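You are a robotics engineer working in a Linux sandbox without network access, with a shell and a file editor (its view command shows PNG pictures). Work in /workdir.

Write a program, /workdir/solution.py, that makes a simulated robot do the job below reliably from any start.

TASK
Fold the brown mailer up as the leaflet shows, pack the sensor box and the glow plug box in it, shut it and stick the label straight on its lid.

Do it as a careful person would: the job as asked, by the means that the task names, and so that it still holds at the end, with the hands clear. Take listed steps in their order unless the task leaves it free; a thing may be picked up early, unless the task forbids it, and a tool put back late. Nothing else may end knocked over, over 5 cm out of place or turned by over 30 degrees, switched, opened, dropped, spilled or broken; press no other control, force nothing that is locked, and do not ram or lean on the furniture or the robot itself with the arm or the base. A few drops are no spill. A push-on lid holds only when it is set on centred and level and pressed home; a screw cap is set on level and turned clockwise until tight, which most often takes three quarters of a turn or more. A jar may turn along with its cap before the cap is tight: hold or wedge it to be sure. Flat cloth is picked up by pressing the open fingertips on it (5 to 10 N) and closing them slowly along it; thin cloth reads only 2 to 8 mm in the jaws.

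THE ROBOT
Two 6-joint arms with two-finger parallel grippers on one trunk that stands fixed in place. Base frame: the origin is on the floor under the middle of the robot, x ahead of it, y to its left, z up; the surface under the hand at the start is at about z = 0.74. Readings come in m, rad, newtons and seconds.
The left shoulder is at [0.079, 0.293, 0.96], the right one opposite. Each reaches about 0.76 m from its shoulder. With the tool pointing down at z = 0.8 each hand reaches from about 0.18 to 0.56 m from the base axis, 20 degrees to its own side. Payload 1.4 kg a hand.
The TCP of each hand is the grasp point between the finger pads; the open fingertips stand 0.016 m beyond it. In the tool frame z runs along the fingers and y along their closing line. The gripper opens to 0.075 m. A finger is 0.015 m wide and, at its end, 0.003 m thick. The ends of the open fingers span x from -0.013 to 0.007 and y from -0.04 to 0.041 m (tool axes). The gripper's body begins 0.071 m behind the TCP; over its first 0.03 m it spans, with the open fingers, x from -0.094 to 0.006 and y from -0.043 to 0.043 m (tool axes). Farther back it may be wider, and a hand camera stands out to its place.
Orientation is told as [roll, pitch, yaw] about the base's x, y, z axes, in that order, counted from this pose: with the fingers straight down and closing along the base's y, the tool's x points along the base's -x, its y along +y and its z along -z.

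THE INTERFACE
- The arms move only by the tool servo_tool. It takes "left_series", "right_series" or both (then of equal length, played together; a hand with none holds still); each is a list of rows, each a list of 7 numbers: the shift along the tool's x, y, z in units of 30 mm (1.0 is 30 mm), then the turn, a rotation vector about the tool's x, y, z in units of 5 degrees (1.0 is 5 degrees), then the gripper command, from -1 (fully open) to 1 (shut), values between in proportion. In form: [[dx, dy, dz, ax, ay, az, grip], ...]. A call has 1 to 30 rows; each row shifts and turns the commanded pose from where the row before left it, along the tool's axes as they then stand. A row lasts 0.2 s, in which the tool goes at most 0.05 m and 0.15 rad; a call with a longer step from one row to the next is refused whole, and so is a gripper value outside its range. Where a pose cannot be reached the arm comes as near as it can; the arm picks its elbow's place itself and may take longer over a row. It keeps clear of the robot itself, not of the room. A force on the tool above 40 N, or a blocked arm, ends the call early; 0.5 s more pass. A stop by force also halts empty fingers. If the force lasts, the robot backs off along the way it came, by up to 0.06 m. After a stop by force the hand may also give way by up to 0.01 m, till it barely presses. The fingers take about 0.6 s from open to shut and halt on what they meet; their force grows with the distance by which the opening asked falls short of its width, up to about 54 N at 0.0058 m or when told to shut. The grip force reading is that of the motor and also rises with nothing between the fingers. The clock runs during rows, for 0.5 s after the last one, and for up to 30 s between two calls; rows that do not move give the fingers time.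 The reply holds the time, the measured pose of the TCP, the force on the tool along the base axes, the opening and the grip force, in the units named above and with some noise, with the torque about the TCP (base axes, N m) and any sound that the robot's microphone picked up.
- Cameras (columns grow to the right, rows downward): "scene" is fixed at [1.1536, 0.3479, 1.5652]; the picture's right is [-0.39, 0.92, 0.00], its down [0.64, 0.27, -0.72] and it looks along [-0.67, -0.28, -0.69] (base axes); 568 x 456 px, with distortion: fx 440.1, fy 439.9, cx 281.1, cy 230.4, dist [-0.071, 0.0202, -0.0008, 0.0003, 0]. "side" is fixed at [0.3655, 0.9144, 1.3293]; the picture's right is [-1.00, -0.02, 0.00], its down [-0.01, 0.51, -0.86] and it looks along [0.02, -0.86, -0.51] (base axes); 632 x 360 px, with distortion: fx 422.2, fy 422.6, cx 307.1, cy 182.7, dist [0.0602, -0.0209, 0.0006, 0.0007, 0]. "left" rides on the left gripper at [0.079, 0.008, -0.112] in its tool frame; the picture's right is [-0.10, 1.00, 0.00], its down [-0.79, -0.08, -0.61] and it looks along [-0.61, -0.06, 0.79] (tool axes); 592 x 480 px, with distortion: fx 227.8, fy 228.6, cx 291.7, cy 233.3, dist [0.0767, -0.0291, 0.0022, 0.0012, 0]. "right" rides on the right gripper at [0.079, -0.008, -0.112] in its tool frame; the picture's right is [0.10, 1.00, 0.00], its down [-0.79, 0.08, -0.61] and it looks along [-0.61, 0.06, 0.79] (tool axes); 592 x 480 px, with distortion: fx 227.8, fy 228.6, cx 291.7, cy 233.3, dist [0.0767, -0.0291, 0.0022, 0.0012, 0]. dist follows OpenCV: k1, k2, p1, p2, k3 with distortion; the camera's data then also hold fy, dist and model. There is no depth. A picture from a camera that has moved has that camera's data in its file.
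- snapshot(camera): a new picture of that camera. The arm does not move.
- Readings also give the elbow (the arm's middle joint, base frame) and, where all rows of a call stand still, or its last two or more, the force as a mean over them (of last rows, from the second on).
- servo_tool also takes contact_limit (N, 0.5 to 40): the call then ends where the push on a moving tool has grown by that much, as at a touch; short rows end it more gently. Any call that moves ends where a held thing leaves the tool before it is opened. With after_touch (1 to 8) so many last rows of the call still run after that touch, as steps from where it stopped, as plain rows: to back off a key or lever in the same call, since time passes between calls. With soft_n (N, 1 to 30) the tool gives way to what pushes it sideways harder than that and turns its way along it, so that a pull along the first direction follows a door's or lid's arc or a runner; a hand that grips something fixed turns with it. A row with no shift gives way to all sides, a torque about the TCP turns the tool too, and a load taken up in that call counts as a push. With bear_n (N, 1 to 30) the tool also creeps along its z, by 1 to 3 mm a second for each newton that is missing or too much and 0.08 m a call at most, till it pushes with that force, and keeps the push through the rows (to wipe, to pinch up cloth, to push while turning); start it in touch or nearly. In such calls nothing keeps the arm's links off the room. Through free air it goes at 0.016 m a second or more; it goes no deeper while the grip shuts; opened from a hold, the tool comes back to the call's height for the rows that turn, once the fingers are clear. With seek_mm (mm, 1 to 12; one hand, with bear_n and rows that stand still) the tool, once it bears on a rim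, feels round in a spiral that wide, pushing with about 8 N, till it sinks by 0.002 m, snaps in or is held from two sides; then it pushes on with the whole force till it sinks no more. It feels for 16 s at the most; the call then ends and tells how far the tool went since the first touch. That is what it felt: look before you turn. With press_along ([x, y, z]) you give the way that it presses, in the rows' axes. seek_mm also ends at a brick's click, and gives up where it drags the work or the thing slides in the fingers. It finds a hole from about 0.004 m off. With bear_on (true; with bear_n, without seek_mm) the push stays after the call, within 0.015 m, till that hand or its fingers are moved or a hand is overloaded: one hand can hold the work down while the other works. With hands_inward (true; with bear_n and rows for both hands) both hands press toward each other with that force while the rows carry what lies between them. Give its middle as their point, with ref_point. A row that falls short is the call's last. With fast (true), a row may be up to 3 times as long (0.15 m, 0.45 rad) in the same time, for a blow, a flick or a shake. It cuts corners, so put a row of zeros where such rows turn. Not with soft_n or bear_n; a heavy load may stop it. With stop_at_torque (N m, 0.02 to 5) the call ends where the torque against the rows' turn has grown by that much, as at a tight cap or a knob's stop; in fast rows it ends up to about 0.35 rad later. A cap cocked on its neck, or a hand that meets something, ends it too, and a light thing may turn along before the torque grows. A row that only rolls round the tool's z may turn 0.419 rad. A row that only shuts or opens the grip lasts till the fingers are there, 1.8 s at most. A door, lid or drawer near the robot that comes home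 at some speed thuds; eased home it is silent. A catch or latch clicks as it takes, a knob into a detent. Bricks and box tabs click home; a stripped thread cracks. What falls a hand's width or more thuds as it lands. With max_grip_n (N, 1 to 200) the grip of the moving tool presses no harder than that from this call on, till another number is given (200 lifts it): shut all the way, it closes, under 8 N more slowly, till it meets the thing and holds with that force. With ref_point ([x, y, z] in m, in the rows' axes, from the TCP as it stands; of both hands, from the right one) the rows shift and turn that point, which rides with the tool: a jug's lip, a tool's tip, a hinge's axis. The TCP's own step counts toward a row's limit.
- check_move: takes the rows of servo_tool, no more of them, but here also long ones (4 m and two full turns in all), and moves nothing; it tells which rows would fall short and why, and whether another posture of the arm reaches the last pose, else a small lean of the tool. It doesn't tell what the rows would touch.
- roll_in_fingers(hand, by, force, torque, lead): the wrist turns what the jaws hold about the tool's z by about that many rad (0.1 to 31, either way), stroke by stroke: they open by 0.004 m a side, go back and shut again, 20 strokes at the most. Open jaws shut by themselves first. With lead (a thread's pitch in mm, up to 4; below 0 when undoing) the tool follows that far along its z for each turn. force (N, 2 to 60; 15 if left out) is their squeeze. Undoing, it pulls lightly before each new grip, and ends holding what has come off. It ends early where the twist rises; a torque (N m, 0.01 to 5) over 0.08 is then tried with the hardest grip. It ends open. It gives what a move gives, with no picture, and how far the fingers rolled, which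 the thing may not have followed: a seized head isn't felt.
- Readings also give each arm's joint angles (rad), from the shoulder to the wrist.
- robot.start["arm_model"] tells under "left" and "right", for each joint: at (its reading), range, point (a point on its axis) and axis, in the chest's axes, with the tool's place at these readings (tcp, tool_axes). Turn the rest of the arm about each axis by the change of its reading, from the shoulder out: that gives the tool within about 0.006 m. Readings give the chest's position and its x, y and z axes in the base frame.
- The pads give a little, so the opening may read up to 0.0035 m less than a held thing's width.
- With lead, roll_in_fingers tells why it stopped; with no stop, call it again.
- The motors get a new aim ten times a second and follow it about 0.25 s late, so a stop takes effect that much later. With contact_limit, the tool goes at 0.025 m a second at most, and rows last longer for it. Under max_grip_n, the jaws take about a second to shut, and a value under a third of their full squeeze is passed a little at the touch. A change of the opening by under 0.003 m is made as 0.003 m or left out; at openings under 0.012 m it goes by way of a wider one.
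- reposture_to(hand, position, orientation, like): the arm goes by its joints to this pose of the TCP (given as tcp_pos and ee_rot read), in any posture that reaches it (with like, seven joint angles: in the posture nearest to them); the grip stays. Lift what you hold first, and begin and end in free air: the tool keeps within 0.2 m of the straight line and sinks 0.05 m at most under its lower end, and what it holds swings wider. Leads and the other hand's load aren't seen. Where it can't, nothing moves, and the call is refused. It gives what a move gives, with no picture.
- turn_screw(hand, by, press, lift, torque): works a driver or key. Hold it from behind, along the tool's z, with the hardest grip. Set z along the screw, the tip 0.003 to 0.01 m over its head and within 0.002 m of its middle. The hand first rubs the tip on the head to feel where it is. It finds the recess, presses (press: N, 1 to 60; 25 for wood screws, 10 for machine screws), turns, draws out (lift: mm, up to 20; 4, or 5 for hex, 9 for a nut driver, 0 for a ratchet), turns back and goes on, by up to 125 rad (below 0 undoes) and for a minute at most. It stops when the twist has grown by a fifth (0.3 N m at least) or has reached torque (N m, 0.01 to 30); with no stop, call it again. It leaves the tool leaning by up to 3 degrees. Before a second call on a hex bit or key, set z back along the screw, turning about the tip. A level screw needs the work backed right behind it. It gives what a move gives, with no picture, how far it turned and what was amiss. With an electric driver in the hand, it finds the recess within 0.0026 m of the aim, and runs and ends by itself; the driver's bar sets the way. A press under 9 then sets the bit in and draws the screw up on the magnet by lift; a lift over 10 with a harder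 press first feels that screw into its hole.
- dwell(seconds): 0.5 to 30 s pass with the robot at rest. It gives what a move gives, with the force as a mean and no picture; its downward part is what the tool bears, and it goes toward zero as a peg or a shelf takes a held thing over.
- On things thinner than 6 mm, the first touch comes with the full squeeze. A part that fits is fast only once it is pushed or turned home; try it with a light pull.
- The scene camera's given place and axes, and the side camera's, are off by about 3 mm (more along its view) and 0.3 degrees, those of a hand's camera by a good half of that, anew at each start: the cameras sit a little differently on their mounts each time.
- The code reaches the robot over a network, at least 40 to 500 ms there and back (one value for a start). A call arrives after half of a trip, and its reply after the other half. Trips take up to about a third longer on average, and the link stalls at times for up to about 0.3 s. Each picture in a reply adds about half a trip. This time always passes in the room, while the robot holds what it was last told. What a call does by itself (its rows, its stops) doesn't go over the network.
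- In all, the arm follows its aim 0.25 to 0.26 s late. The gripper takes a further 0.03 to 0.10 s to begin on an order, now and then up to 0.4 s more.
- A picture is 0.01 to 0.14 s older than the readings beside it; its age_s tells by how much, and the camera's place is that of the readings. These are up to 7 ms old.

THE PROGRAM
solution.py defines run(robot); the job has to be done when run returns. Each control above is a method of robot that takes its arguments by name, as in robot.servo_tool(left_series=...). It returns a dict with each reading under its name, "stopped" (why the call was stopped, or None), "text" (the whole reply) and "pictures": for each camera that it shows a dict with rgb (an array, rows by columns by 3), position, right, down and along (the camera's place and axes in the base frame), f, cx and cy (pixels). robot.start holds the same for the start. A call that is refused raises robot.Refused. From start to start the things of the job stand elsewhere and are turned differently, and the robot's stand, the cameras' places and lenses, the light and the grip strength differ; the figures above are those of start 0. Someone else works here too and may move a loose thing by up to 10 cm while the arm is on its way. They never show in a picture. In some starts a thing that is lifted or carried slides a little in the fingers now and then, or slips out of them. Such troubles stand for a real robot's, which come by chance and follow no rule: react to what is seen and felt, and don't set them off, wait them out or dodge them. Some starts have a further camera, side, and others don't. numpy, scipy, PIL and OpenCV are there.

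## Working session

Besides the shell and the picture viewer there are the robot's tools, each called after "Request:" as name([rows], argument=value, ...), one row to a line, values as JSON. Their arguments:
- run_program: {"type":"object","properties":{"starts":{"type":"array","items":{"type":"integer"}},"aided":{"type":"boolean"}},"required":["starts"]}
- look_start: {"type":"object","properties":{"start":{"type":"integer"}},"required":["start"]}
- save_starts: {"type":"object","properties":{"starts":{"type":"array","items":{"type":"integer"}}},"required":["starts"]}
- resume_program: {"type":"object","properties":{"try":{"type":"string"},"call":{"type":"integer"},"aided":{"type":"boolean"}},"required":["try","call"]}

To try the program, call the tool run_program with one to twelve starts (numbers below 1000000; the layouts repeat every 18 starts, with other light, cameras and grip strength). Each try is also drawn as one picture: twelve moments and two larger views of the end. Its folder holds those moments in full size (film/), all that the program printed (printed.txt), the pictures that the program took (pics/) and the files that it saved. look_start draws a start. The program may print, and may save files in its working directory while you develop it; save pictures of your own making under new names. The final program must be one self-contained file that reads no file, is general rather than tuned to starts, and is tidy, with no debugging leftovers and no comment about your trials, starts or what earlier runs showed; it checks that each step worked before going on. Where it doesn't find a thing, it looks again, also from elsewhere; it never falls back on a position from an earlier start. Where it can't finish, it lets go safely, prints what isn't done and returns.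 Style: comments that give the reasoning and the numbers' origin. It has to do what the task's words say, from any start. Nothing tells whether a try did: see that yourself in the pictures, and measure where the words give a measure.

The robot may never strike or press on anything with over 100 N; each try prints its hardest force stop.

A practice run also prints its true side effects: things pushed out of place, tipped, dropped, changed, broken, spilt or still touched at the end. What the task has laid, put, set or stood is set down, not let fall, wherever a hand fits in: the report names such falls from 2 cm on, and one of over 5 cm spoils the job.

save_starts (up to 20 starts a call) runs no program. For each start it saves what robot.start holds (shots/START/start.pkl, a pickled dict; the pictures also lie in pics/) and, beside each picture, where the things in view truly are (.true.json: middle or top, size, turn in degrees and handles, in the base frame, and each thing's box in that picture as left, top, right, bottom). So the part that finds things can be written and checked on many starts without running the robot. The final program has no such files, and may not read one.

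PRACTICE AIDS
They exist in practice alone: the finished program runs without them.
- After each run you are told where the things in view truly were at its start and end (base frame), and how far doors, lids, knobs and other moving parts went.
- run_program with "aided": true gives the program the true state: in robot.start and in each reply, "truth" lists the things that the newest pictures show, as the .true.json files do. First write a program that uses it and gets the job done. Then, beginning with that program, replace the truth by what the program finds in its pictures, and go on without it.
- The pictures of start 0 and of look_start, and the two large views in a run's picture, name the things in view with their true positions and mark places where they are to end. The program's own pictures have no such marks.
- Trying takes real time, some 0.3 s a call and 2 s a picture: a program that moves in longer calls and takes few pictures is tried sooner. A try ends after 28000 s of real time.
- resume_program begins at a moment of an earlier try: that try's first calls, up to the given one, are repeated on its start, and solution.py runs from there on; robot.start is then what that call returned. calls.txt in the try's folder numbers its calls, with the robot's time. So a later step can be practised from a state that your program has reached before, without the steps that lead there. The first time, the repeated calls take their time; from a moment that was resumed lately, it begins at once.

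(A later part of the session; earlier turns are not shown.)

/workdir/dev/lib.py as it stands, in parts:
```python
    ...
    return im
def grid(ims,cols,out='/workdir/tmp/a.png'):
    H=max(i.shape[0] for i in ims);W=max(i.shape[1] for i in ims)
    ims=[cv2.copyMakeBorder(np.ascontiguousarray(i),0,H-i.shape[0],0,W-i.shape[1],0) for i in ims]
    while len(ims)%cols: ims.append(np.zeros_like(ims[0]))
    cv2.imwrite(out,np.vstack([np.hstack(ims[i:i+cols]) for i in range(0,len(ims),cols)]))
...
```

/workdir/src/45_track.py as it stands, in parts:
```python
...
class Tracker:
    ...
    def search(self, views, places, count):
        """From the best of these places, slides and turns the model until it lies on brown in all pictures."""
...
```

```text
truly, parts that move: brown mailer left inner wall turns from 90 (shut) to 0 (open) degrees: 0 at the start, 0 to 100.3 on the way, 97.7 at the end; brown mailer right front ear turns from 90 (shut) to 0 (open) degrees: -0 at the start, -27.9 to 147.2 on the way, 89.5 at the end; brown mailer front wall turns from 90 (shut) to 0 (open) degrees: 0 at the start, 0 to 147 on the way, 89.3 at the end; brown mailer left wall top turns from 90 (shut) to 0 (open) degrees: 0 at the start, -0.1 to 91.3 on the way, 81.6 at the end; brown mailer left outer wall turns from 90 (shut) to 0 (open) degrees: -0 at the start, -0.3 to 90.4 on the way, 89.6 at the end; brown mailer right outer wall turns from 90 (shut) to 0 (open) degrees: -0 at the start, -0 to 90.4 on the way, 89.6 at the end; brown mailer left back ear turns from 90 (shut) to 0 (open) degrees: 0 at the start, -21 to 142.1 on the way, 89.5 at the end; brown mailer right wall top turns from 90 (shut) to 0 (open) degrees: 0 at the start, -0.2 to 98.1 on the way, 83.8 at the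 end

start 203: the program ran to its end; ended at 1521 s after 906 calls; force stops 0; side effects: none; picture: runs/086_start203/film.png
truly, at the start (base frame, m): brown mailer middle [0.344, 0.004, 0.741], turned -88.0 degrees; sensor box middle [0.43, 0.476, 0.75], turned -87.0 degrees; brown mailer inside top [0.348, 0.004, 0.743], turned -88.0 degrees; glow plug box middle [0.455, 0.292, 0.749], turned 173.0 degrees; label middle [0.396, -0.409, 0.815], turned -106.0 degrees; brown mailer front wall middle [0.257, 0.001, 0.741], turned to 0.0 degrees (shut 90.0, open 0.0); brown mailer right front ear middle [0.261, -0.113, 0.741], turned to -0.0 degrees (shut 90.0, open 0.0); brown mailer right outer wall middle [0.348, -0.123, 0.741], turned to -0.0 degrees (shut 90.0, open 0.0); brown mailer right wall top middle [0.349, -0.16, 0.741], turned to 0.0 degrees (shut 90.0, open 0.0); brown mailer right inner wall middle [0.35, -0.196, 0.741], turned to 0.0 degrees (shut 90.0, open 0.0); brown mailer right back ear middle [0.433, -0.107, 0.741], turned to 0.0 degrees (shut 90.0, open 0.0); brown mailer left front ear middle [0.254, 0.115, 0.741], turned to -0.0 degrees (shut 90.0, open 0.0); brown mailer back wall middle [0.431, 0.007, 0.741], turned to -0.0 degrees (shut 90.0, open 0.0); brown mailer left inner wall middle [0.337, 0.204, 0.741], turned to 0.0 degrees (shut 90.0, open 0.0); brown mailer left wall top middle [0.339, 0.168, 0.741], turned to 0.0 degrees (shut 90.0, open 0.0); brown mailer left outer wall middle [0.34, 0.131, 0.741], turned to -0.0 degrees (shut 90.0, open 0.0)
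truly, at the end (base frame, m): label middle [0.368, -0.002, 0.808], turned -79.0 degrees; label feeder middle [0.437, -0.42, 0.777], turned -106.0 degrees; brown mailer left wall top middle [0.348, 0.108, 0.809], turned to 83.0 degrees (shut 90.0, open 0.0); brown mailer left outer wall middle [0.348, 0.111, 0.775], turned to 89.6 degrees (shut 90.0, open 0.0); brown mailer left inner wall middle [0.349, 0.104, 0.776], turned to 96.3 degrees (shut 90.0, open 0.0); brown mailer left lid wing middle [0.352, 0.097, 0.782], turned to 98.0 degrees (shut 90.0, open 0.0); brown mailer right wall top middle [0.379, -0.07, 0.809], turned to 82.2 degrees (shut 90.0, open 0.0); brown mailer right outer wall middle [0.38, -0.073, 0.775], turned to 89.6 degrees (shut 90.0, open 0.0); brown mailer right inner wall middle [0.379, -0.066, 0.776], turned to 97.1 degrees (shut 90.0, open 0.0); brown mailer right lid wing middle [0.379, -0.058, 0.782], turned to 97.5 degrees (shut 90.0, open 0.0); brown mailer lid middle [0.364, 0.019, 0.806], turned to 91.5 degrees (shut 90.0, open 0.0); brown mailer front wall middle [0.31, 0.01, 0.775], turned to 89.3 degrees (shut 90.0, open 0.0); brown mailer tuck flap middle [0.313, 0.01, 0.774], turned to 88.1 degrees (shut 90.0, open 0.0); brown mailer back wall middle [0.416, 0.028, 0.775], turned to 91.1 degrees (shut 90.0, open 0.0)
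truly, parts that move: brown mailer front wall turns from 90 (shut) to 0 (open) degrees: 0 at the start, 0 to 147.2 on the way, 89.3 at the end; brown mailer right front ear turns from 90 (shut) to 0 (open) degrees: -0 at the start, -28.4 to 146.2 on the way, 89.5 at the end; brown mailer right outer wall turns from 90 (shut) to 0 (open) degrees: -0 at the start, -0.2 to 90.4 on the way, 89.6 at the end; brown mailer right wall top turns from 90 (shut) to 0 (open) degrees: 0 at the start, -0.3 to 99 on the way, 82.2 at the end; brown mailer right inner wall turns from 90 (shut) to 0 (open) degrees: 0 at the start, -0.1 to 108.1 on the way, 97.1 at the end; brown mailer right back ear turns from 90 (shut) to 0 (open) degrees: 0 at the start, -11 to 140.1 on the way, 89.5 at the end; brown mailer left front ear turns from 90 (shut) to 0 (open) degrees: -0 at the start, -28.4 to 143.8 on the way, 89.5 at the end; brown mailer back wall turns from 90 (shut) to 0 (open) degrees: -0 at the start, -0.1 to 145.1 on the way, 91.1 at the end

start 204: the program ran to its end; ended at 1640 s after 1072 calls; force stops 1, the hardest at 44 N; side effects: none; picture: runs/086_start204/film.png
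truly, at the start (base frame, m): brown mailer middle [0.544, 0.076, 0.741], turned 35.0 degrees; sensor box middle [0.696, 0.415, 0.75], turned 102.0 degrees; brown mailer inside top [0.542, 0.08, 0.743], turned 35.0 degrees; glow plug box middle [0.434, 0.455, 0.749], turned -153.0 degrees; label middle [0.419, -0.304, 0.815], turned -55.0 degrees; brown mailer left inner wall middle [0.381, -0.04, 0.741], turned to 0.0 degrees (shut 90.0, open 0.0); brown mailer left wall top middle [0.411, -0.019, 0.741], turned to 0.0 degrees (shut 90.0, open 0.0); brown mailer tuck flap middle [0.396, 0.285, 0.741], turned to -0.0 degrees (shut 90.0, open 0.0); brown mailer left lid wing middle [0.357, 0.156, 0.741], turned to 0.0 degrees (shut 90.0, open 0.0); brown mailer left back ear middle [0.402, 0.081, 0.741], turned to 0.0 degrees (shut 90.0, open 0.0); brown mailer left outer wall middle [0.441, 0.003, 0.741], turned to -0.0 degrees (shut 90.0, open 0.0); brown mailer lid middle [0.444, 0.218, 0.741], turned to -0.0 degrees (shut 90.0, open 0.0); brown mailer left front ear middle [0.501, -0.06, 0.741], turned to -0.0 degrees (shut 90.0, open 0.0); brown mailer back wall middle [0.494, 0.148, 0.741], turned to -0.0 degrees (shut 90.0, open 0.0); brown mailer right lid wing middle [0.531, 0.279, 0.741], turned to 0.0 degrees (shut 90.0, open 0.0); label feeder middle [0.454, -0.279, 0.777], turned -55.0 degrees
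truly, at the end (base frame, m): brown mailer middle [0.379, 0.072, 0.741], turned -30.0 degrees; label middle [0.396, 0.064, 0.808], turned -31.0 degrees; label feeder middle [0.454, -0.279, 0.777], turned -55.0 degrees; brown mailer left wall top middle [0.301, 0.117, 0.809], turned to 82.7 degrees (shut 90.0, open 0.0); brown mailer left outer wall middle [0.298, 0.119, 0.775], turned to 89.6 degrees (shut 90.0, open 0.0); brown mailer left lid wing middle [0.312, 0.113, 0.782], turned to 98.2 degrees (shut 90.0, open 0.0); brown mailer left inner wall middle [0.304, 0.115, 0.776], turned to 96.6 degrees (shut 90.0, open 0.0); brown mailer back wall middle [0.406, 0.118, 0.775], turned to 91.1 degrees (shut 90.0, open 0.0); brown mailer lid middle [0.379, 0.072, 0.806], turned to 91.5 degrees (shut 90.0, open 0.0); brown mailer tuck flap middle [0.353, 0.028, 0.774], turned to 88.2 degrees (shut 90.0, open 0.0); brown mailer front wall middle [0.352, 0.025, 0.775], turned to 89.3 degrees (shut 90.0, open 0.0); brown mailer right wall top middle [0.457, 0.027, 0.809], turned to 83.7 degrees (shut 90.0, open 0.0); brown mailer right lid wing middle [0.448, 0.034, 0.782], turned to 96.7 degrees (shut 90.0, open 0.0); brown mailer right inner wall middle [0.454, 0.029, 0.776], turned to 95.7 degrees (shut 90.0, open 0.0); brown mailer right outer wall middle [0.46, 0.025, 0.775], turned to 89.6 degrees (shut 90.0, open 0.0); brown mailer right front ear middle [0.441, 0.0, 0.774], turned to 89.5 degrees (shut 90.0, open 0.0)
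truly, parts that move: brown mailer left inner wall turns from 90 (shut) to 0 (open) degrees: 0 at the start, -0.1 to 100.1 on the way, 96.6 at the end; brown mailer left wall top turns from 90 (shut) to 0 (open) degrees: 0 at the start, -0.3 to 90.1 on the way, 82.7 at the end; brown mailer tuck flap turns from 90 (shut) to 0 (open) degrees: -0 at the start, -0 to 115 on the way, 88.2 at the end; brown mailer left lid wing turns from 90 (shut) to 0 (open) degrees: 0 at the start, 0 to 166.4 on the way, 98.2 at the end; brown mailer left back ear turns from 90 (shut) to 0 (open) degrees: 0 at the start, -19.5 to 141.3 on the way, 89.5 at the end; brown mailer left outer wall turns from 90 (shut) to 0 (open) degrees: -0 at the start, -0.1 to 90.4 on the way, 89.6 at the end; brown mailer lid turns from 90 (shut) to 0 (open) degrees: -0 at the start, -16.7 to 91.5 on the way, 91.5 at the end; brown mailer left front ear turns from 90 (shut) to 0 (open) degrees: -0 at the start, -27.9 to 145.7 on the way, 89.5 at the end
packing the glow plug box: the mailer keeps moving

start 205: the program ran to its end; ended at 1365 s after 1073 calls; force stops 0; side effects: none; picture: runs/086_start205/film.png
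truly, at the start (base frame, m): brown mailer middle [0.376, 0.196, 0.741], turned -132.0 degrees; sensor box middle [0.447, 0.45, 0.75], turned -117.0 degrees; brown mailer inside top [0.379, 0.193, 0.743], turned -132.0 degrees; glow plug box middle [0.27, 0.425, 0.749], turned -67.0 degrees; label middle [0.455, -0.189, 0.815], turned -115.0 degrees; brown mailer right inner wall middle [0.243, 0.046, 0.741], turned to 0.0 degrees (shut 90.0, open 0.0); brown mailer right wall top middle [0.267, 0.073, 0.741], turned to 0.0 degrees (shut 90.0, open 0.0); brown mailer right outer wall middle [0.292, 0.101, 0.741], turned to -0.0 degrees (shut 90.0, open 0.0); brown mailer right back ear middle [0.365, 0.053, 0.741], turned to 0.0 degrees (shut 90.0, open 0.0); brown mailer right front ear middle [0.236, 0.168, 0.741], turned to -0.0 degrees (shut 90.0, open 0.0); brown mailer front wall middle [0.311, 0.254, 0.741], turned to 0.0 degrees (shut 90.0, open 0.0); brown mailer left front ear middle [0.388, 0.338, 0.741], turned to -0.0 degrees (shut 90.0, open 0.0); brown mailer right lid wing middle [0.434, 0.0, 0.741], turned to 0.0 degrees (shut 90.0, open 0.0); brown mailer back wall middle [0.442, 0.137, 0.741], turned to -0.0 degrees (shut 90.0, open 0.0); brown mailer left outer wall middle [0.461, 0.29, 0.741], turned to -0.0 degrees (shut 90.0, open 0.0); brown mailer lid middle [0.506, 0.08, 0.741], turned to -0.0 degrees (shut 90.0, open 0.0)
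truly, at the end (base frame, m): label middle [0.379, 0.045, 0.808], turned -104.0 degrees; brown mailer left wall top middle [0.404, 0.154, 0.809], turned to 83.6 degrees (shut 90.0, open 0.0); brown mailer left outer wall middle [0.404, 0.157, 0.775], turned to 89.6 degrees (shut 90.0, open 0.0); brown mailer left inner wall middle [0.403, 0.15, 0.776], turned to 95.7 degrees (shut 90.0, open 0.0); brown mailer left lid wing middle [0.403, 0.143, 0.782], turned to 96.4 degrees (shut 90.0, open 0.0); label feeder middle [0.493, -0.207, 0.777], turned -115.0 degrees; brown mailer front wall middle [0.329, 0.079, 0.775], turned to 89.3 degrees (shut 90.0, open 0.0); brown mailer tuck flap middle [0.332, 0.078, 0.774], turned to 88.1 degrees (shut 90.0, open 0.0); brown mailer lid middle [0.383, 0.066, 0.806], turned to 91.5 degrees (shut 90.0, open 0.0); brown mailer right wall top middle [0.361, -0.022, 0.809], turned to 83.0 degrees (shut 90.0, open 0.0); brown mailer right outer wall middle [0.36, -0.025, 0.775], turned to 89.6 degrees (shut 90.0, open 0.0); brown mailer right inner wall middle [0.362, -0.018, 0.776], turned to 96.3 degrees (shut 90.0, open 0.0); brown mailer back wall middle [0.434, 0.053, 0.775], turned to 91.1 degrees (shut 90.0, open 0.0)
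truly, parts that move: brown mailer right inner wall turns from 90 (shut) to 0 (open) degrees: 0 at the start, 0 to 108.9 on the way, 96.3 at the end; brown mailer right wall top turns from 90 (shut) to 0 (open) degrees: 0 at the start, -0.3 to 99.3 on the way, 83 at the end; brown mailer right outer wall turns from 90 (shut) to 0 (open) degrees: -0 at the start, -0 to 90.4 on the way, 89.6 at the end; brown mailer right back ear turns from 90 (shut) to 0 (open) degrees: 0 at the start, -13.3 to 141.5 on the way, 89.5 at the end; brown mailer right front ear turns from 90 (shut) to 0 (open) degrees: -0 at the start, -38.2 to 147 on the way, 89.5 at the end; brown mailer front wall turns from 90 (shut) to 0 (open) degrees: 0 at the start, 0 to 149.4 on the way, 89.3 at the end; brown mailer left front ear turns from 90 (shut) to 0 (open) degrees: -0 at the start, -38.2 to 143.2 on the way, 89.5 at the end; brown mailer right lid wing turns from 90 (shut) to 0 (open) degrees: 0 at the start, -6.1 to 165.9 on the way, 99.1 at the end

start 206: the program ran to its end; ended at 1351 s after 956 calls; force stops 0; side effects: none; picture: runs/086_start206/film.png
truly, at the start (base frame, m): brown mailer middle [0.26, -0.081, 0.741], turned -105.0 degrees; sensor box middle [0.403, 0.232, 0.75], turned -88.0 degrees; brown mailer inside top [0.264, -0.082, 0.743], turned -105.0 degrees; glow plug box middle [0.364, 0.383, 0.749], turned -37.0 degrees; label middle [0.24, -0.45, 0.815], turned -70.0 degrees; brown mailer back wall middle [0.345, -0.103, 0.741], turned to -0.0 degrees (shut 90.0, open 0.0); brown mailer left inner wall middle [0.31, 0.113, 0.741], turned to 0.0 degrees (shut 90.0, open 0.0); brown mailer right back ear middle [0.315, -0.213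, 0.741], turned to 0.0 degrees (shut 90.0, open 0.0); brown mailer left wall top middle [0.301, 0.078, 0.741], turned to 0.0 degrees (shut 90.0, open 0.0); brown mailer lid middle [0.428, -0.124, 0.741], turned to -0.0 degrees (shut 90.0, open 0.0); brown mailer right outer wall middle [0.228, -0.204, 0.741], turned to -0.0 degrees (shut 90.0, open 0.0); brown mailer left back ear middle [0.372, 0.008, 0.741], turned to 0.0 degrees (shut 90.0, open 0.0); brown mailer left outer wall middle [0.292, 0.042, 0.741], turned to -0.0 degrees (shut 90.0, open 0.0); brown mailer front wall middle [0.176, -0.059, 0.741], turned to 0.0 degrees (shut 90.0, open 0.0); brown mailer right lid wing middle [0.401, -0.228, 0.741], turned to 0.0 degrees (shut 90.0, open 0.0); brown mailer right wall top middle [0.219, -0.24, 0.741], turned to 0.0 degrees (shut 90.0, open 0.0)
truly, at the end (base frame, m): brown mailer middle [0.418, 0.035, 0.741], turned -40.0 degrees; label middle [0.432, 0.02, 0.808], turned -40.0 degrees; label feeder middle [0.28, -0.435, 0.777], turned -70.0 degrees; brown mailer left wall top middle [0.349, 0.092, 0.809], turned to 83.2 degrees (shut 90.0, open 0.0); brown mailer left outer wall middle [0.346, 0.094, 0.775], turned to 89.6 degrees (shut 90.0, open 0.0); brown mailer left inner wall middle [0.352, 0.09, 0.776], turned to 96.1 degrees (shut 90.0, open 0.0); brown mailer back wall middle [0.452, 0.076, 0.775], turned to 91.1 degrees (shut 90.0, open 0.0); brown mailer lid middle [0.418, 0.035, 0.806], turned to 91.5 degrees (shut 90.0, open 0.0); brown mailer front wall middle [0.383, -0.007, 0.775], turned to 89.3 degrees (shut 90.0, open 0.0); brown mailer tuck flap middle [0.385, -0.005, 0.774], turned to 88.2 degrees (shut 90.0, open 0.0); brown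 mailer right wall top middle [0.488, -0.023, 0.809], turned to 85.0 degrees (shut 90.0, open 0.0); brown mailer right outer wall middle [0.49, -0.025, 0.775], turned to 89.6 degrees (shut 90.0, open 0.0); brown mailer right lid wing middle [0.482, -0.016, 0.781], turned to 91.4 degrees (shut 90.0, open 0.0); brown mailer right inner wall middle [0.485, -0.021, 0.776], turned to 94.4 degrees (shut 90.0, open 0.0)
truly, parts that move: brown mailer back wall turns from 90 (shut) to 0 (open) degrees: -0 at the start, -0 to 145.2 on the way, 91.1 at the end; brown mailer left inner wall turns from 90 (shut) to 0 (open) degrees: 0 at the start, 0 to 98.1 on the way, 96.1 at the end; brown mailer right back ear turns from 90 (shut) to 0 (open) degrees: 0 at the start, -11 to 140.9 on the way, 89.5 at the end; brown mailer left wall top turns from 90 (shut) to 0 (open) degrees: 0 at the start, -0.3 to 92.8 on the way, 83.2 at the end; brown mailer lid turns from 90 (shut) to 0 (open) degrees: -0 at the start, -18.6 to 91.5 on the way, 91.5 at the end; brown mailer right outer wall turns from 90 (shut) to 0 (open) degrees: -0 at the start, -0.3 to 90.4 on the way, 89.6 at the end; brown mailer left back ear turns from 90 (shut) to 0 (open) degrees: 0 at the start, -24.1 to 139.8 on the way, 89.5 at the end; brown mailer left outer wall turns from 90 (shut) to 0 (open) degrees: -0 at the start, -0 to 90.4 on the way, 89.6 at the end

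start 207: the program ran to its end; ended at 1296 s after 1048 calls; force stops 0; side effects: none; picture: runs/086_start207/film.png
truly, at the start (base frame, m): brown mailer middle [0.319, 0.133, 0.741], turned 150.0 degrees; sensor box middle [0.363, 0.41, 0.75], turned 86.0 degrees; brown mailer inside top [0.317, 0.13, 0.743], turned 150.0 degrees; glow plug box middle [0.433, 0.286, 0.749], turned 165.0 degrees; label middle [0.516, -0.295, 0.815], turned -128.0 degrees; brown mailer left lid wing middle [0.323, -0.07, 0.741], turned to 0.0 degrees (shut 90.0, open 0.0); brown mailer lid middle [0.231, -0.016, 0.741], turned to -0.0 degrees (shut 90.0, open 0.0); brown mailer right front ear middle [0.265, 0.265, 0.741], turned to -0.0 degrees (shut 90.0, open 0.0); brown mailer tuck flap middle [0.189, -0.087, 0.741], turned to -0.0 degrees (shut 90.0, open 0.0); brown mailer back wall middle [0.275, 0.058, 0.741], turned to -0.0 degrees (shut 90.0, open 0.0); brown mailer left back ear middle [0.373, 0.001, 0.741], turned to 0.0 degrees (shut 90.0, open 0.0); brown mailer front wall middle [0.363, 0.208, 0.741], turned to -0.0 degrees (shut 90.0, open 0.0); brown mailer right outer wall middle [0.21, 0.198, 0.741], turned to -0.0 degrees (shut 90.0, open 0.0); brown mailer right lid wing middle [0.139, 0.038, 0.741], turned to -0.0 degrees (shut 90.0, open 0.0); brown mailer right wall top middle [0.178, 0.216, 0.741], turned to -0.0 degrees (shut 90.0, open 0.0); brown mailer right inner wall middle [0.147, 0.235, 0.741], turned to -0.0 degrees (shut 90.0, open 0.0)
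truly, at the end (base frame, m): label middle [0.395, 0.018, 0.808], turned -110.0 degrees; brown mailer left wall top middle [0.434, 0.122, 0.809], turned to 83.0 degrees (shut 90.0, open 0.0); brown mailer left outer wall middle [0.435, 0.125, 0.775], turned to 89.6 degrees (shut 90.0, open 0.0); brown mailer left inner wall middle [0.433, 0.118, 0.776], turned to 96.3 degrees (shut 90.0, open 0.0); label feeder middle [0.55, -0.321, 0.777], turned -128.0 degrees; brown mailer left lid wing middle [0.432, 0.11, 0.782], turned to 98.2 degrees (shut 90.0, open 0.0); brown mailer right wall top middle [0.374, -0.049, 0.809], turned to 84.5 degrees (shut 90.0, open 0.0); brown mailer front wall middle [0.353, 0.054, 0.775], turned to 89.3 degrees (shut 90.0, open 0.0); brown mailer tuck flap middle [0.356, 0.053, 0.774], turned to 88.1 degrees (shut 90.0, open 0.0); brown mailer right outer wall middle [0.373, -0.052, 0.775], turned to 89.6 degrees (shut 90.0, open 0.0); brown mailer lid middle [0.405, 0.036, 0.806], turned to 91.5 degrees (shut 90.0, open 0.0); brown mailer right inner wall middle [0.376, -0.045, 0.776], turned to 94.9 degrees (shut 90.0, open 0.0); brown mailer right lid wing middle [0.38, -0.039, 0.782], turned to 96.3 degrees (shut 90.0, open 0.0); brown mailer back wall middle [0.455, 0.019, 0.775], turned to 91.0 degrees (shut 90.0, open 0.0)
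truly, parts that move: brown mailer left lid wing turns from 90 (shut) to 0 (open) degrees: 0 at the start, 0 to 165.3 on the way, 98.2 at the end; brown mailer lid turns from 90 (shut) to 0 (open) degrees: -0 at the start, -19.3 to 91.5 on the way, 91.5 at the end; brown mailer right front ear turns from 90 (shut) to 0 (open) degrees: -0 at the start, -31.9 to 148.1 on the way, 89.5 at the end; brown mailer tuck flap turns from 90 (shut) to 0 (open) degrees: -0 at the start, -0.3 to 114.8 on the way, 88.1 at the end; brown mailer back wall turns from 90 (shut) to 0 (open) degrees: -0 at the start, -0 to 146.4 on the way, 91 at the end; brown mailer left back ear turns from 90 (shut) to 0 (open) degrees: 0 at the start, -27.5 to 144.5 on the way, 89.5 at the end; brown mailer front wall turns from 90 (shut) to 0 (open) degrees: -0 at the start, -0 to 148 on the way, 89.3 at the end; brown mailer right outer wall turns from 90 (shut) to 0 (open) degrees: -0 at the start, -0 to 90.4 on the way, 89.6 at the end

start 208: the program ran to its end; ended at 1303 s after 984 calls; force stops 0; side effects: none; picture: runs/086_start208/film.png
truly, at the start (base frame, m): brown mailer middle [0.285, -0.061, 0.741], turned -148.0 degrees; sensor box middle [0.282, 0.24, 0.75], turned 53.0 degrees; brown mailer inside top [0.287, -0.064, 0.743], turned -148.0 degrees; glow plug box middle [0.355, 0.123, 0.749], turned -44.0 degrees; label middle [0.313, -0.495, 0.815], turned -87.0 degrees; brown mailer right lid wing middle [0.286, -0.264, 0.741], turned to 0.0 degrees (shut 90.0, open 0.0); brown mailer lid middle [0.377, -0.208, 0.741], turned to -0.0 degrees (shut 90.0, open 0.0); brown mailer right back ear middle [0.234, -0.194, 0.741], turned to 0.0 degrees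 (shut 90.0, open 0.0); brown mailer back wall middle [0.332, -0.135, 0.741], turned to -0.0 degrees (shut 90.0, open 0.0); brown mailer tuck flap middle [0.42, -0.278, 0.741], turned to -0.0 degrees (shut 90.0, open 0.0); brown mailer left lid wing middle [0.467, -0.152, 0.741], turned to 0.0 degrees (shut 90.0, open 0.0); brown mailer front wall middle [0.239, 0.013, 0.741], turned to 0.0 degrees (shut 90.0, open 0.0); brown mailer left front ear middle [0.337, 0.072, 0.741], turned to -0.0 degrees (shut 90.0, open 0.0); brown mailer right outer wall middle [0.177, -0.128, 0.741], turned to -0.0 degrees (shut 90.0, open 0.0); brown mailer left back ear middle [0.427, -0.074, 0.741], turned to 0.0 degrees (shut 90.0, open 0.0); brown mailer right wall top middle [0.146, -0.147, 0.741], turned to -0.0 degrees (shut 90.0, open 0.0)
truly, at the end (base frame, m): brown mailer middle [0.398, 0.015, 0.741], turned -48.0 degrees; label middle [0.417, 0.001, 0.808], turned -48.0 degrees; label feeder middle [0.356, -0.492, 0.777], turned -87.0 degrees; brown mailer left wall top middle [0.337, 0.082, 0.809], turned to 81.9 degrees (shut 90.0, open 0.0); brown mailer left outer wall middle [0.335, 0.084, 0.775], turned to 89.6 degrees (shut 90.0, open 0.0); brown mailer left inner wall middle [0.34, 0.079, 0.777], turned to 97.4 degrees (shut 90.0, open 0.0); brown mailer left lid wing middle [0.345, 0.075, 0.782], turned to 93.9 degrees (shut 90.0, open 0.0); brown mailer right front ear middle [0.436, -0.072, 0.774], turned to 89.5 degrees (shut 90.0, open 0.0); brown mailer right wall top middle [0.459, -0.052, 0.809], turned to 86.2 degrees (shut 90.0, open 0.0); brown mailer back wall middle [0.438, 0.051, 0.775], turned to 91.1 degrees (shut 90.0, open 0.0); brown mailer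 lid middle [0.398, 0.015, 0.806], turned to 91.4 degrees (shut 90.0, open 0.0); brown mailer front wall middle [0.358, -0.022, 0.775], turned to 89.3 degrees (shut 90.0, open 0.0); brown mailer tuck flap middle [0.36, -0.02, 0.774], turned to 88.2 degrees (shut 90.0, open 0.0); brown mailer right outer wall middle [0.461, -0.054, 0.775], turned to 89.6 degrees (shut 90.0, open 0.0); brown mailer right inner wall middle [0.456, -0.049, 0.776], turned to 93.2 degrees (shut 90.0, open 0.0); brown mailer right lid wing middle [0.453, -0.043, 0.782], turned to 95.1 degrees (shut 90.0, open 0.0)
truly, parts that move: brown mailer right lid wing turns from 90 (shut) to 0 (open) degrees: 0 at the start, -6 to 163.5 on the way, 95.1 at the end; brown mailer lid turns from 90 (shut) to 0 (open) degrees: -0 at the start, -18.4 to 91.5 on the way, 91.4 at the end; brown mailer right back ear turns from 90 (shut) to 0 (open) degrees: 0 at the start, -10.9 to 143.1 on the way, 89.5 at the end; brown mailer back wall turns from 90 (shut) to 0 (open) degrees: -0 at the start, -0.1 to 145.1 on the way, 91.1 at the end; brown mailer tuck flap turns from 90 (shut) to 0 (open) degrees: -0 at the start, -0 to 122.5 on the way, 88.2 at the end; brown mailer left lid wing turns from 90 (shut) to 0 (open) degrees: 0 at the start, 0 to 158.2 on the way, 93.9 at the end; brown mailer front wall turns from 90 (shut) to 0 (open) degrees: 0 at the start, 0 to 152.9 on the way, 89.3 at the end; brown mailer left front ear turns from 90 (shut) to 0 (open) degrees: -0 at the start, -51.1 to 144.3 on the way, 89.5 at the end

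start 209: the program ran to its end; ended at 1358 s after 972 calls; force stops 0; side effects: none; picture: runs/086_start209/film.png
truly, at the start (base frame, m): brown mailer middle [0.445, 0.05, 0.741], turned 165.0 degrees; sensor box middle [0.4, 0.471, 0.75], turned 146.0 degrees; brown mailer inside top [0.444, 0.046, 0.743], turned 165.0 degrees; glow plug box middle [0.451, 0.336, 0.749], turned -86.0 degrees; label middle [0.321, -0.332, 0.815], turned -101.0 degrees; brown mailer right lid wing middle [0.298, -0.091, 0.741], turned to 0.0 degrees (shut 90.0, open 0.0); brown mailer right back ear middle [0.313, -0.005, 0.741], turned to 0.0 degrees (shut 90.0, open 0.0); brown mailer lid middle [0.401, -0.118, 0.741], turned to -0.0 degrees (shut 90.0, open 0.0); brown mailer right outer wall middle [0.322, 0.082, 0.741], turned to -0.0 degrees (shut 90.0, open 0.0); brown mailer right wall top middle [0.287, 0.091, 0.741], turned to 0.0 degrees (shut 90.0, open 0.0); brown mailer back wall middle [0.423, -0.035, 0.741], turned to -0.0 degrees (shut 90.0, open 0.0); brown mailer right inner wall middle [0.252, 0.101, 0.741], turned to 0.0 degrees (shut 90.0, open 0.0); brown mailer tuck flap middle [0.38, -0.198, 0.741], turned to -0.0 degrees (shut 90.0, open 0.0); brown mailer right front ear middle [0.357, 0.162, 0.741], turned to -0.0 degrees (shut 90.0, open 0.0); brown mailer left lid wing middle [0.504, -0.145, 0.741], turned to 0.0 degrees (shut 90.0, open 0.0); brown mailer left back ear middle [0.533, -0.062, 0.741], turned to 0.0 degrees (shut 90.0, open 0.0)
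truly, at the end (base frame, m): label middle [0.394, -0.012, 0.808], turned -79.0 degrees; label feeder middle [0.363, -0.34, 0.777], turned -101.0 degrees; brown mailer left wall top middle [0.371, 0.099, 0.809], turned to 84.8 degrees (shut 90.0, open 0.0); brown mailer left outer wall middle [0.371, 0.102, 0.775], turned to 89.6 degrees (shut 90.0, open 0.0); brown mailer left inner wall middle [0.372, 0.095, 0.776], turned to 94.6 degrees (shut 90.0, open 0.0); brown mailer left lid wing middle [0.374, 0.089, 0.782], turned to 94.4 degrees (shut 90.0, open 0.0); brown mailer right wall top middle [0.403, -0.079, 0.809], turned to 84.4 degrees (shut 90.0, open 0.0); brown mailer right outer wall middle [0.403, -0.082, 0.775], turned to 89.6 degrees (shut 90.0, open 0.0); brown mailer right inner wall middle [0.402, -0.075, 0.776], turned to 95.0 degrees (shut 90.0, open 0.0); brown mailer right lid wing middle [0.402, -0.069, 0.782], turned to 94.5 degrees (shut 90.0, open 0.0); brown mailer lid middle [0.387, 0.01, 0.806], turned to 91.4 degrees (shut 90.0, open 0.0); brown mailer front wall middle [0.333, 0.0, 0.775], turned to 89.3 degrees (shut 90.0, open 0.0); brown mailer tuck flap middle [0.336, 0.001, 0.774], turned to 88.2 degrees (shut 90.0, open 0.0); brown mailer back wall middle [0.439, 0.019, 0.775], turned to 91.1 degrees (shut 90.0, open 0.0)
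truly, parts that move: brown mailer right lid wing turns from 90 (shut) to 0 (open) degrees: 0 at the start, -7.1 to 161.5 on the way, 94.5 at the end; brown mailer right back ear turns from 90 (shut) to 0 (open) degrees: 0 at the start, -25.6 to 140.2 on the way, 89.5 at the end; brown mailer lid turns from 90 (shut) to 0 (open) degrees: -0 at the start, -20.3 to 91.5 on the way, 91.4 at the end; brown mailer right outer wall turns from 90 (shut) to 0 (open) degrees: -0 at the start, -0.1 to 90.4 on the way, 89.6 at the end; brown mailer right wall top turns from 90 (shut) to 0 (open) degrees: 0 at the start, -0.4 to 98.2 on the way, 84.4 at the end; brown mailer back wall turns from 90 (shut) to 0 (open) degrees: -0 at the start, -0.1 to 145.7 on the way, 91.1 at the end; brown mailer right inner wall turns from 90 (shut) to 0 (open) degrees: 0 at the start, 0 to 97.2 on the way, 95 at the end; brown mailer tuck flap turns from 90 (shut) to 0 (open) degrees: -0 at the start, -0.2 to 120.7 on the way, 88.2 at the end

start 210: the program ran to its end; ended at 1168 s after 932 calls; force stops 0; side effects: none; picture: runs/086_start210/film.png
truly, at the start (base frame, m): brown mailer middle [0.444, 0.036, 0.741], turned 103.0 degrees; sensor box middle [0.49, 0.314, 0.75], turned -175.0 degrees; brown mailer inside top [0.44, 0.035, 0.743], turned 103.0 degrees; glow plug box middle [0.577, 0.424, 0.749], turned -36.0 degrees; label middle [0.518, -0.312, 0.815], turned -56.0 degrees; brown mailer right inner wall middle [0.398, 0.231, 0.741], turned to 0.0 degrees (shut 90.0, open 0.0); brown mailer right wall top middle [0.407, 0.196, 0.741], turned to 0.0 degrees (shut 90.0, open 0.0); brown mailer right back ear middle [0.334, 0.127, 0.741],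 turned to 0.0 degrees (shut 90.0, open 0.0); brown mailer right outer wall middle [0.415, 0.16, 0.741], turned to -0.0 degrees (shut 90.0, open 0.0); brown mailer right lid wing middle [0.251, 0.1, 0.741], turned to 0.0 degrees (shut 90.0, open 0.0); brown mailer left lid wing middle [0.3, -0.107, 0.741], turned to 0.0 degrees (shut 90.0, open 0.0); brown mailer lid middle [0.275, -0.004, 0.741], turned to -0.0 degrees (shut 90.0, open 0.0); brown mailer tuck flap middle [0.195, -0.022, 0.741], turned to -0.0 degrees (shut 90.0, open 0.0); brown mailer right front ear middle [0.502, 0.167, 0.741], turned to -0.0 degrees (shut 90.0, open 0.0); brown mailer left back ear middle [0.387, -0.094, 0.741], turned to 0.0 degrees (shut 90.0, open 0.0); brown mailer back wall middle [0.359, 0.016, 0.741], turned to -0.0 degrees (shut 90.0, open 0.0)
truly, at the end (base frame, m): brown mailer middle [0.405, 0.034, 0.741], turned -42.0 degrees; label middle [0.42, 0.022, 0.808], turned -41.0 degrees; brown mailer left wall top middle [0.338, 0.094, 0.809], turned to 81.6 degrees (shut 90.0, open 0.0); brown mailer left outer wall middle [0.335, 0.096, 0.775], turned to 89.6 degrees (shut 90.0, open 0.0); brown mailer left inner wall middle [0.341, 0.091, 0.777], turned to 97.7 degrees (shut 90.0, open 0.0); label feeder middle [0.553, -0.288, 0.777], turned -56.0 degrees; brown mailer back wall middle [0.441, 0.074, 0.775], turned to 91.1 degrees (shut 90.0, open 0.0); brown mailer lid middle [0.405, 0.034, 0.806], turned to 91.5 degrees (shut 90.0, open 0.0); brown mailer right front ear middle [0.452, -0.049, 0.774], turned to 89.5 degrees (shut 90.0, open 0.0); brown mailer front wall middle [0.369, -0.007, 0.775], turned to 89.3 degrees (shut 90.0, open 0.0); brown mailer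 right wall top middle [0.472, -0.026, 0.809], turned to 84.0 degrees (shut 90.0, open 0.0); brown mailer tuck flap middle [0.371, -0.004, 0.774], turned to 88.1 degrees (shut 90.0, open 0.0); brown mailer right outer wall middle [0.475, -0.029, 0.775], turned to 89.6 degrees (shut 90.0, open 0.0); brown mailer right inner wall middle [0.469, -0.024, 0.776], turned to 95.3 degrees (shut 90.0, open 0.0); brown mailer right lid wing middle [0.465, -0.018, 0.782], turned to 97.0 degrees (shut 90.0, open 0.0)
truly, parts that move: brown mailer right inner wall turns from 90 (shut) to 0 (open) degrees: 0 at the start, 0 to 99.8 on the way, 95.3 at the end; brown mailer right wall top turns from 90 (shut) to 0 (open) degrees: 0 at the start, -0.3 to 98.5 on the way, 84 at the end; brown mailer right back ear turns from 90 (shut) to 0 (open) degrees: 0 at the start, -8.3 to 144.4 on the way, 89.5 at the end; brown mailer right outer wall turns from 90 (shut) to 0 (open) degrees: -0 at the start, -0.1 to 90.4 on the way, 89.6 at the end; brown mailer right lid wing turns from 90 (shut) to 0 (open) degrees: 0 at the start, -5 to 163.8 on the way, 97 at the end; brown mailer left lid wing turns from 90 (shut) to 0 (open) degrees: 0 at the start, 0 to 163.1 on the way, 97.2 at the end; brown mailer lid turns from 90 (shut) to 0 (open) degrees: -0 at the start, -18.7 to 91.5 on the way, 91.5 at the end; brown mailer tuck flap turns from 90 (shut) to 0 (open) degrees: -0 at the start, -0 to 115.1 on the way, 88.1 at the end

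start 211: the program ran to its end; ended at 1309 s after 899 calls; force stops 0; side effects: none; picture: runs/086_start211/film.png
truly, at the start (base frame, m): brown mailer middle [0.412, -0.023, 0.741], turned -115.0 degrees; sensor box middle [0.599, 0.341, 0.75], turned 41.0 degrees; brown mailer inside top [0.415, -0.025, 0.743], turned -115.0 degrees; glow plug box middle [0.389, 0.29, 0.749], turned -3.0 degrees; label middle [0.505, -0.372, 0.815], turned -68.0 degrees; brown mailer left front ear middle [0.383, 0.116, 0.741], turned to -0.0 degrees (shut 90.0, open 0.0); brown mailer left wall top middle [0.482, 0.125, 0.741], turned to 0.0 degrees (shut 90.0, open 0.0); brown mailer left outer wall middle [0.466, 0.091, 0.741], turned to -0.0 degrees (shut 90.0, open 0.0); brown mailer left inner wall middle [0.498, 0.157, 0.741], turned to 0.0 degrees (shut 90.0, open 0.0); brown mailer front wall middle [0.333, 0.014, 0.741], turned to 0.0 degrees (shut 90.0, open 0.0); brown mailer right front ear middle [0.285, -0.089, 0.741], turned to -0.0 degrees (shut 90.0, open 0.0); brown mailer right outer wall middle [0.357, -0.138, 0.741], turned to -0.0 degrees (shut 90.0, open 0.0); brown mailer right wall top middle [0.341, -0.171, 0.741], turned to 0.0 degrees (shut 90.0, open 0.0); brown mailer right inner wall middle [0.326, -0.204, 0.741], turned to 0.0 degrees (shut 90.0, open 0.0); brown mailer left back ear middle [0.538, 0.042, 0.741], turned to 0.0 degrees (shut 90.0, open 0.0); brown mailer right back ear middle [0.441, -0.163, 0.741], turned to 0.0 degrees (shut 90.0, open 0.0)
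truly, at the end (base frame, m): brown mailer middle [0.407, 0.012, 0.741], turned -43.0 degrees; label middle [0.42, 0.002, 0.808], turned -44.0 degrees; brown mailer left wall top middle [0.341, 0.074, 0.809], turned to 79.2 degrees (shut 90.0, open 0.0); label feeder middle [0.544, -0.356, 0.777], turned -68.0 degrees; brown mailer left outer wall middle [0.339, 0.076, 0.775], turned to 89.7 degrees (shut 90.0, open 0.0); brown mailer left inner wall middle [0.344, 0.071, 0.777], turned to 100.0 degrees (shut 90.0, open 0.0); brown mailer left lid wing middle [0.351, 0.067, 0.782], turned to 98.0 degrees (shut 90.0, open 0.0); brown mailer right front ear middle [0.451, -0.072, 0.774], turned to 89.5 degrees (shut 90.0, open 0.0); brown mailer front wall middle [0.369, -0.027, 0.775], turned to 89.3 degrees (shut 90.0, open 0.0); brown mailer right wall top middle [0.472, -0.05, 0.809], turned to 83.4 degrees (shut 90.0, open 0.0); brown mailer back wall middle [0.443, 0.051, 0.775], turned to 91.0 degrees (shut 90.0, open 0.0); brown mailer tuck flap middle [0.371, -0.025, 0.774], turned to 88.1 degrees (shut 90.0, open 0.0); brown mailer lid middle [0.407, 0.012, 0.806], turned to 91.5 degrees (shut 90.0, open 0.0); brown mailer right outer wall middle [0.475, -0.052, 0.775], turned to 89.6 degrees (shut 90.0, open 0.0); brown mailer right inner wall middle [0.47, -0.047, 0.776], turned to 95.9 degrees (shut 90.0, open 0.0)
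truly, parts that move: brown mailer left front ear turns from 90 (shut) to 0 (open) degrees: -0 at the start, -51.8 to 145.3 on the way, 89.5 at the end; brown mailer left wall top turns from 90 (shut) to 0 (open) degrees: 0 at the start, -0.3 to 93.9 on the way, 79.2 at the end; brown mailer left outer wall turns from 90 (shut) to 0 (open) degrees: -0 at the start, -0 to 90.4 on the way, 89.7 at the end; brown mailer left inner wall turns from 90 (shut) to 0 (open) degrees: 0 at the start, 0 to 111 on the way, 100 at the end; brown mailer front wall turns from 90 (shut) to 0 (open) degrees: 0 at the start, 0 to 153 on the way, 89.3 at the end; brown mailer right front ear turns from 90 (shut) to 0 (open) degrees: -0 at the start, -51.8 to 145.5 on the way, 89.5 at the end; brown mailer right outer wall turns from 90 (shut) to 0 (open) degrees: -0 at the start, -0.2 to 90.4 on the way, 89.6 at the end; brown mailer right wall top turns from 90 (shut) to 0 (open) degrees: 0 at the start, -0.3 to 98.1 on the way, 83.4 at the end
```

```bash
cd /workdir && ls runs/086_start200 runs/086_start200/film && cat > tmp/c70.py <<'E'
import sys,glob,cv2,numpy as np
from PIL import Image
pre,name=sys.argv[1:3]
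ims=[]
for d in sorted(glob.glob(f'/workdir/runs/{pre}_*')):
    f=sorted(glob.glob(d+'/film/'+name))[-1]; im=cv2.imread(f); im=cv2.resize(im,(480,int(480*im.shape[0]/im.shape[1]))); im=cv2.copyMakeBorder(im,0,max(0,390-im.shape[0]),0,0,cv2.BORDER_CONSTANT)[:390]
    cv2.putText(im,d[-3:],(5,380),0,0.8,(0,255,255),2); ims.append(im)
while len(ims)%4: ims.append(ims[0]*0)
cv2.imwrite('/workdir/tmp/a.png',np.vstack([np.hstack(ims[i:i+4]) for i in range(0,len(ims),4)]))
E
cat runs/086_*/printed.txt
```

```text
runs/086_start200:
calls.txt
film
film.png
pics
printed.txt
solution.py

runs/086_start200/film:
00_0s.png
01_94s.png
02_222s.png
03_406s.png
04_589s.png
05_751s.png
06_949s.png
07_1039s.png
08_1050s.png
09_1060s.png
10_1135s.png
11_1206s.png
packing the glow plug box: the mailer keeps moving
```

View /workdir/runs/086_start204/film.png

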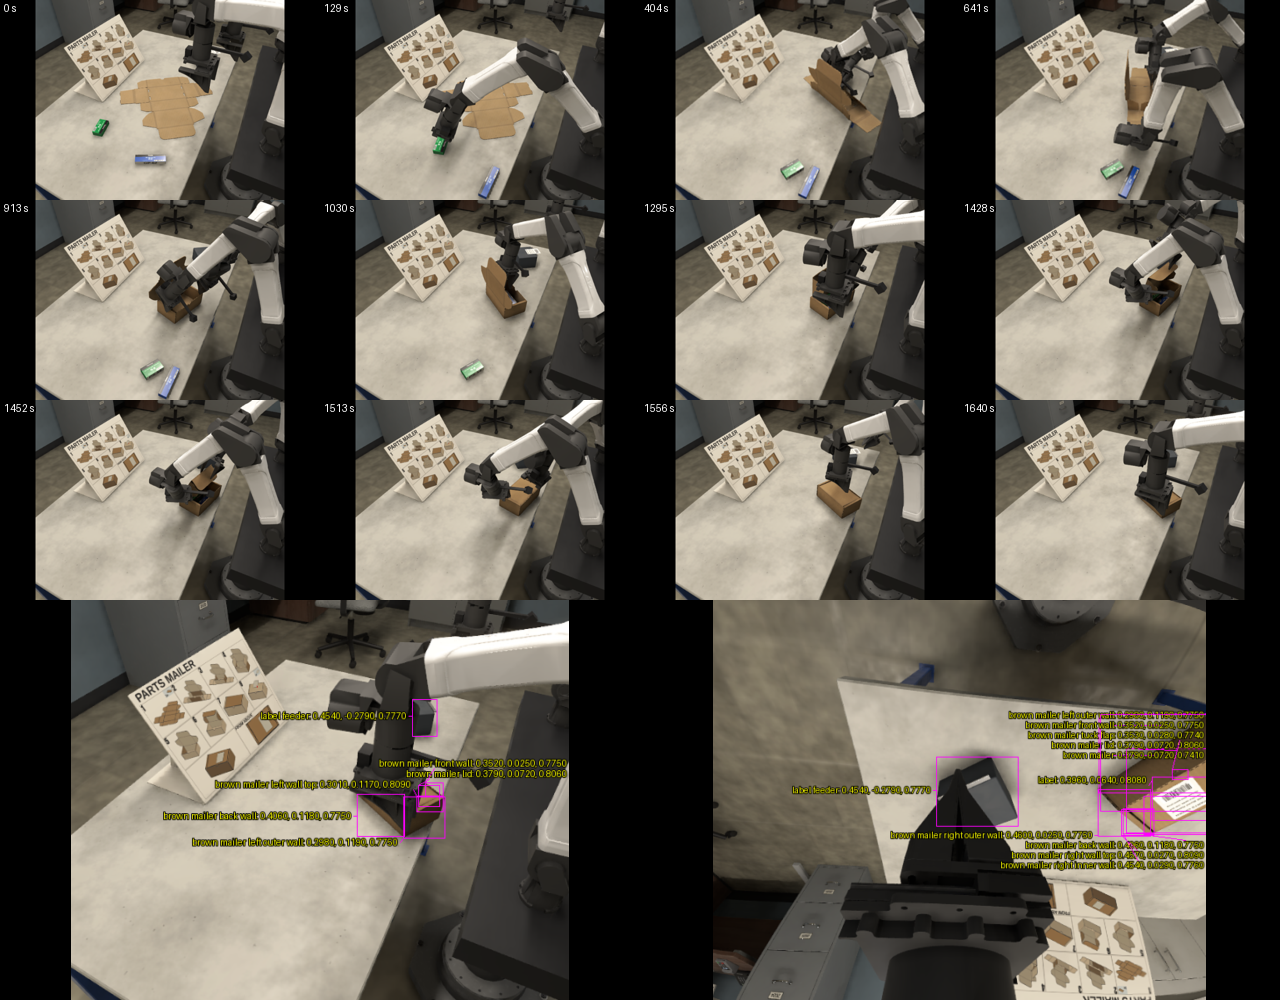

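```bash
cd /workdir && cat > tmp/c71.py <<'E'
import sys,glob,cv2,numpy as np,re
pre=sys.argv[1]
ims=[];ends=[]
def tile(im,c,half,tag):
    im=cv2.copyMakeBorder(im,half,half,half,half,cv2.BORDER_CONSTANT); x,y=int(c[0]),int(c[1]); t=cv2.resize(im[y:y+2*half,x:x+2*half],(250,250),interpolation=cv2.INTER_CUBIC)
    t=(255*(t/255.)**0.75).astype(np.uint8); cv2.putText(t,tag,(4,244),0,0.55,(0,255,255),2); return t
for d in sorted(glob.glob(f'/workdir/runs/{pre}_*')):
    F=sorted((f for f in glob.glob(d+'/pics/*.png') if 'left' in f or 'right' in f),key=lambda f:int(re.search(r'(\d+)_\w+\.png',f).group(1)))
    best=(0,None,None)
    for k,f in enumerate(F):
        if k<0.6*len(F): continue
        im=cv2.imread(f); h=cv2.cvtColor(cv2.GaussianBlur(im,(0,0),1),cv2.COLOR_BGR2HSV).astype(int)
        g=((h[...,0]>45)&(h[...,0]<85)&(h[...,1]>70)&(h[...,2]>25)).astype(np.float32); b=((h[...,0]>102)&(h[...,0]<135)&(h[...,1]>60)&(h[...,2]>30)).astype(np.float32)
        br=((h[...,0]>5)&(h[...,0]<22)&(h[...,1]>90)).astype(np.float32)
        s=np.minimum(np.minimum(cv2.blur(g,(91,91)),cv2.blur(b,(91,91))),cv2.blur(br,(91,91))/6); m=s.max()
        if m>best[0]:
            ys,xs=np.nonzero(s>0.9*m); best=(m,f,(xs.mean(),ys.mean()))
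    ims.append(tile(cv2.imread(best[1]),best[2],120,d[-3:]+' '+best[1].split('/')[-1][:-4]))
    f=[f for f in F if 'right' in f][-1]; ends.append(tile(cv2.imread(f),(296,160),130,d[-3:]+' end'))
while len(ims)%6: ims.append(ims[0]*0); ends.append(ims[0]*0)
cv2.imwrite('/workdir/tmp/a.png',np.vstack([np.hstack(L[i:i+6]) for i in range(0,len(ims),6) for L in (ims,ends)]))
E
python3 tmp/c71.py 086
```

```text
(no output)
```

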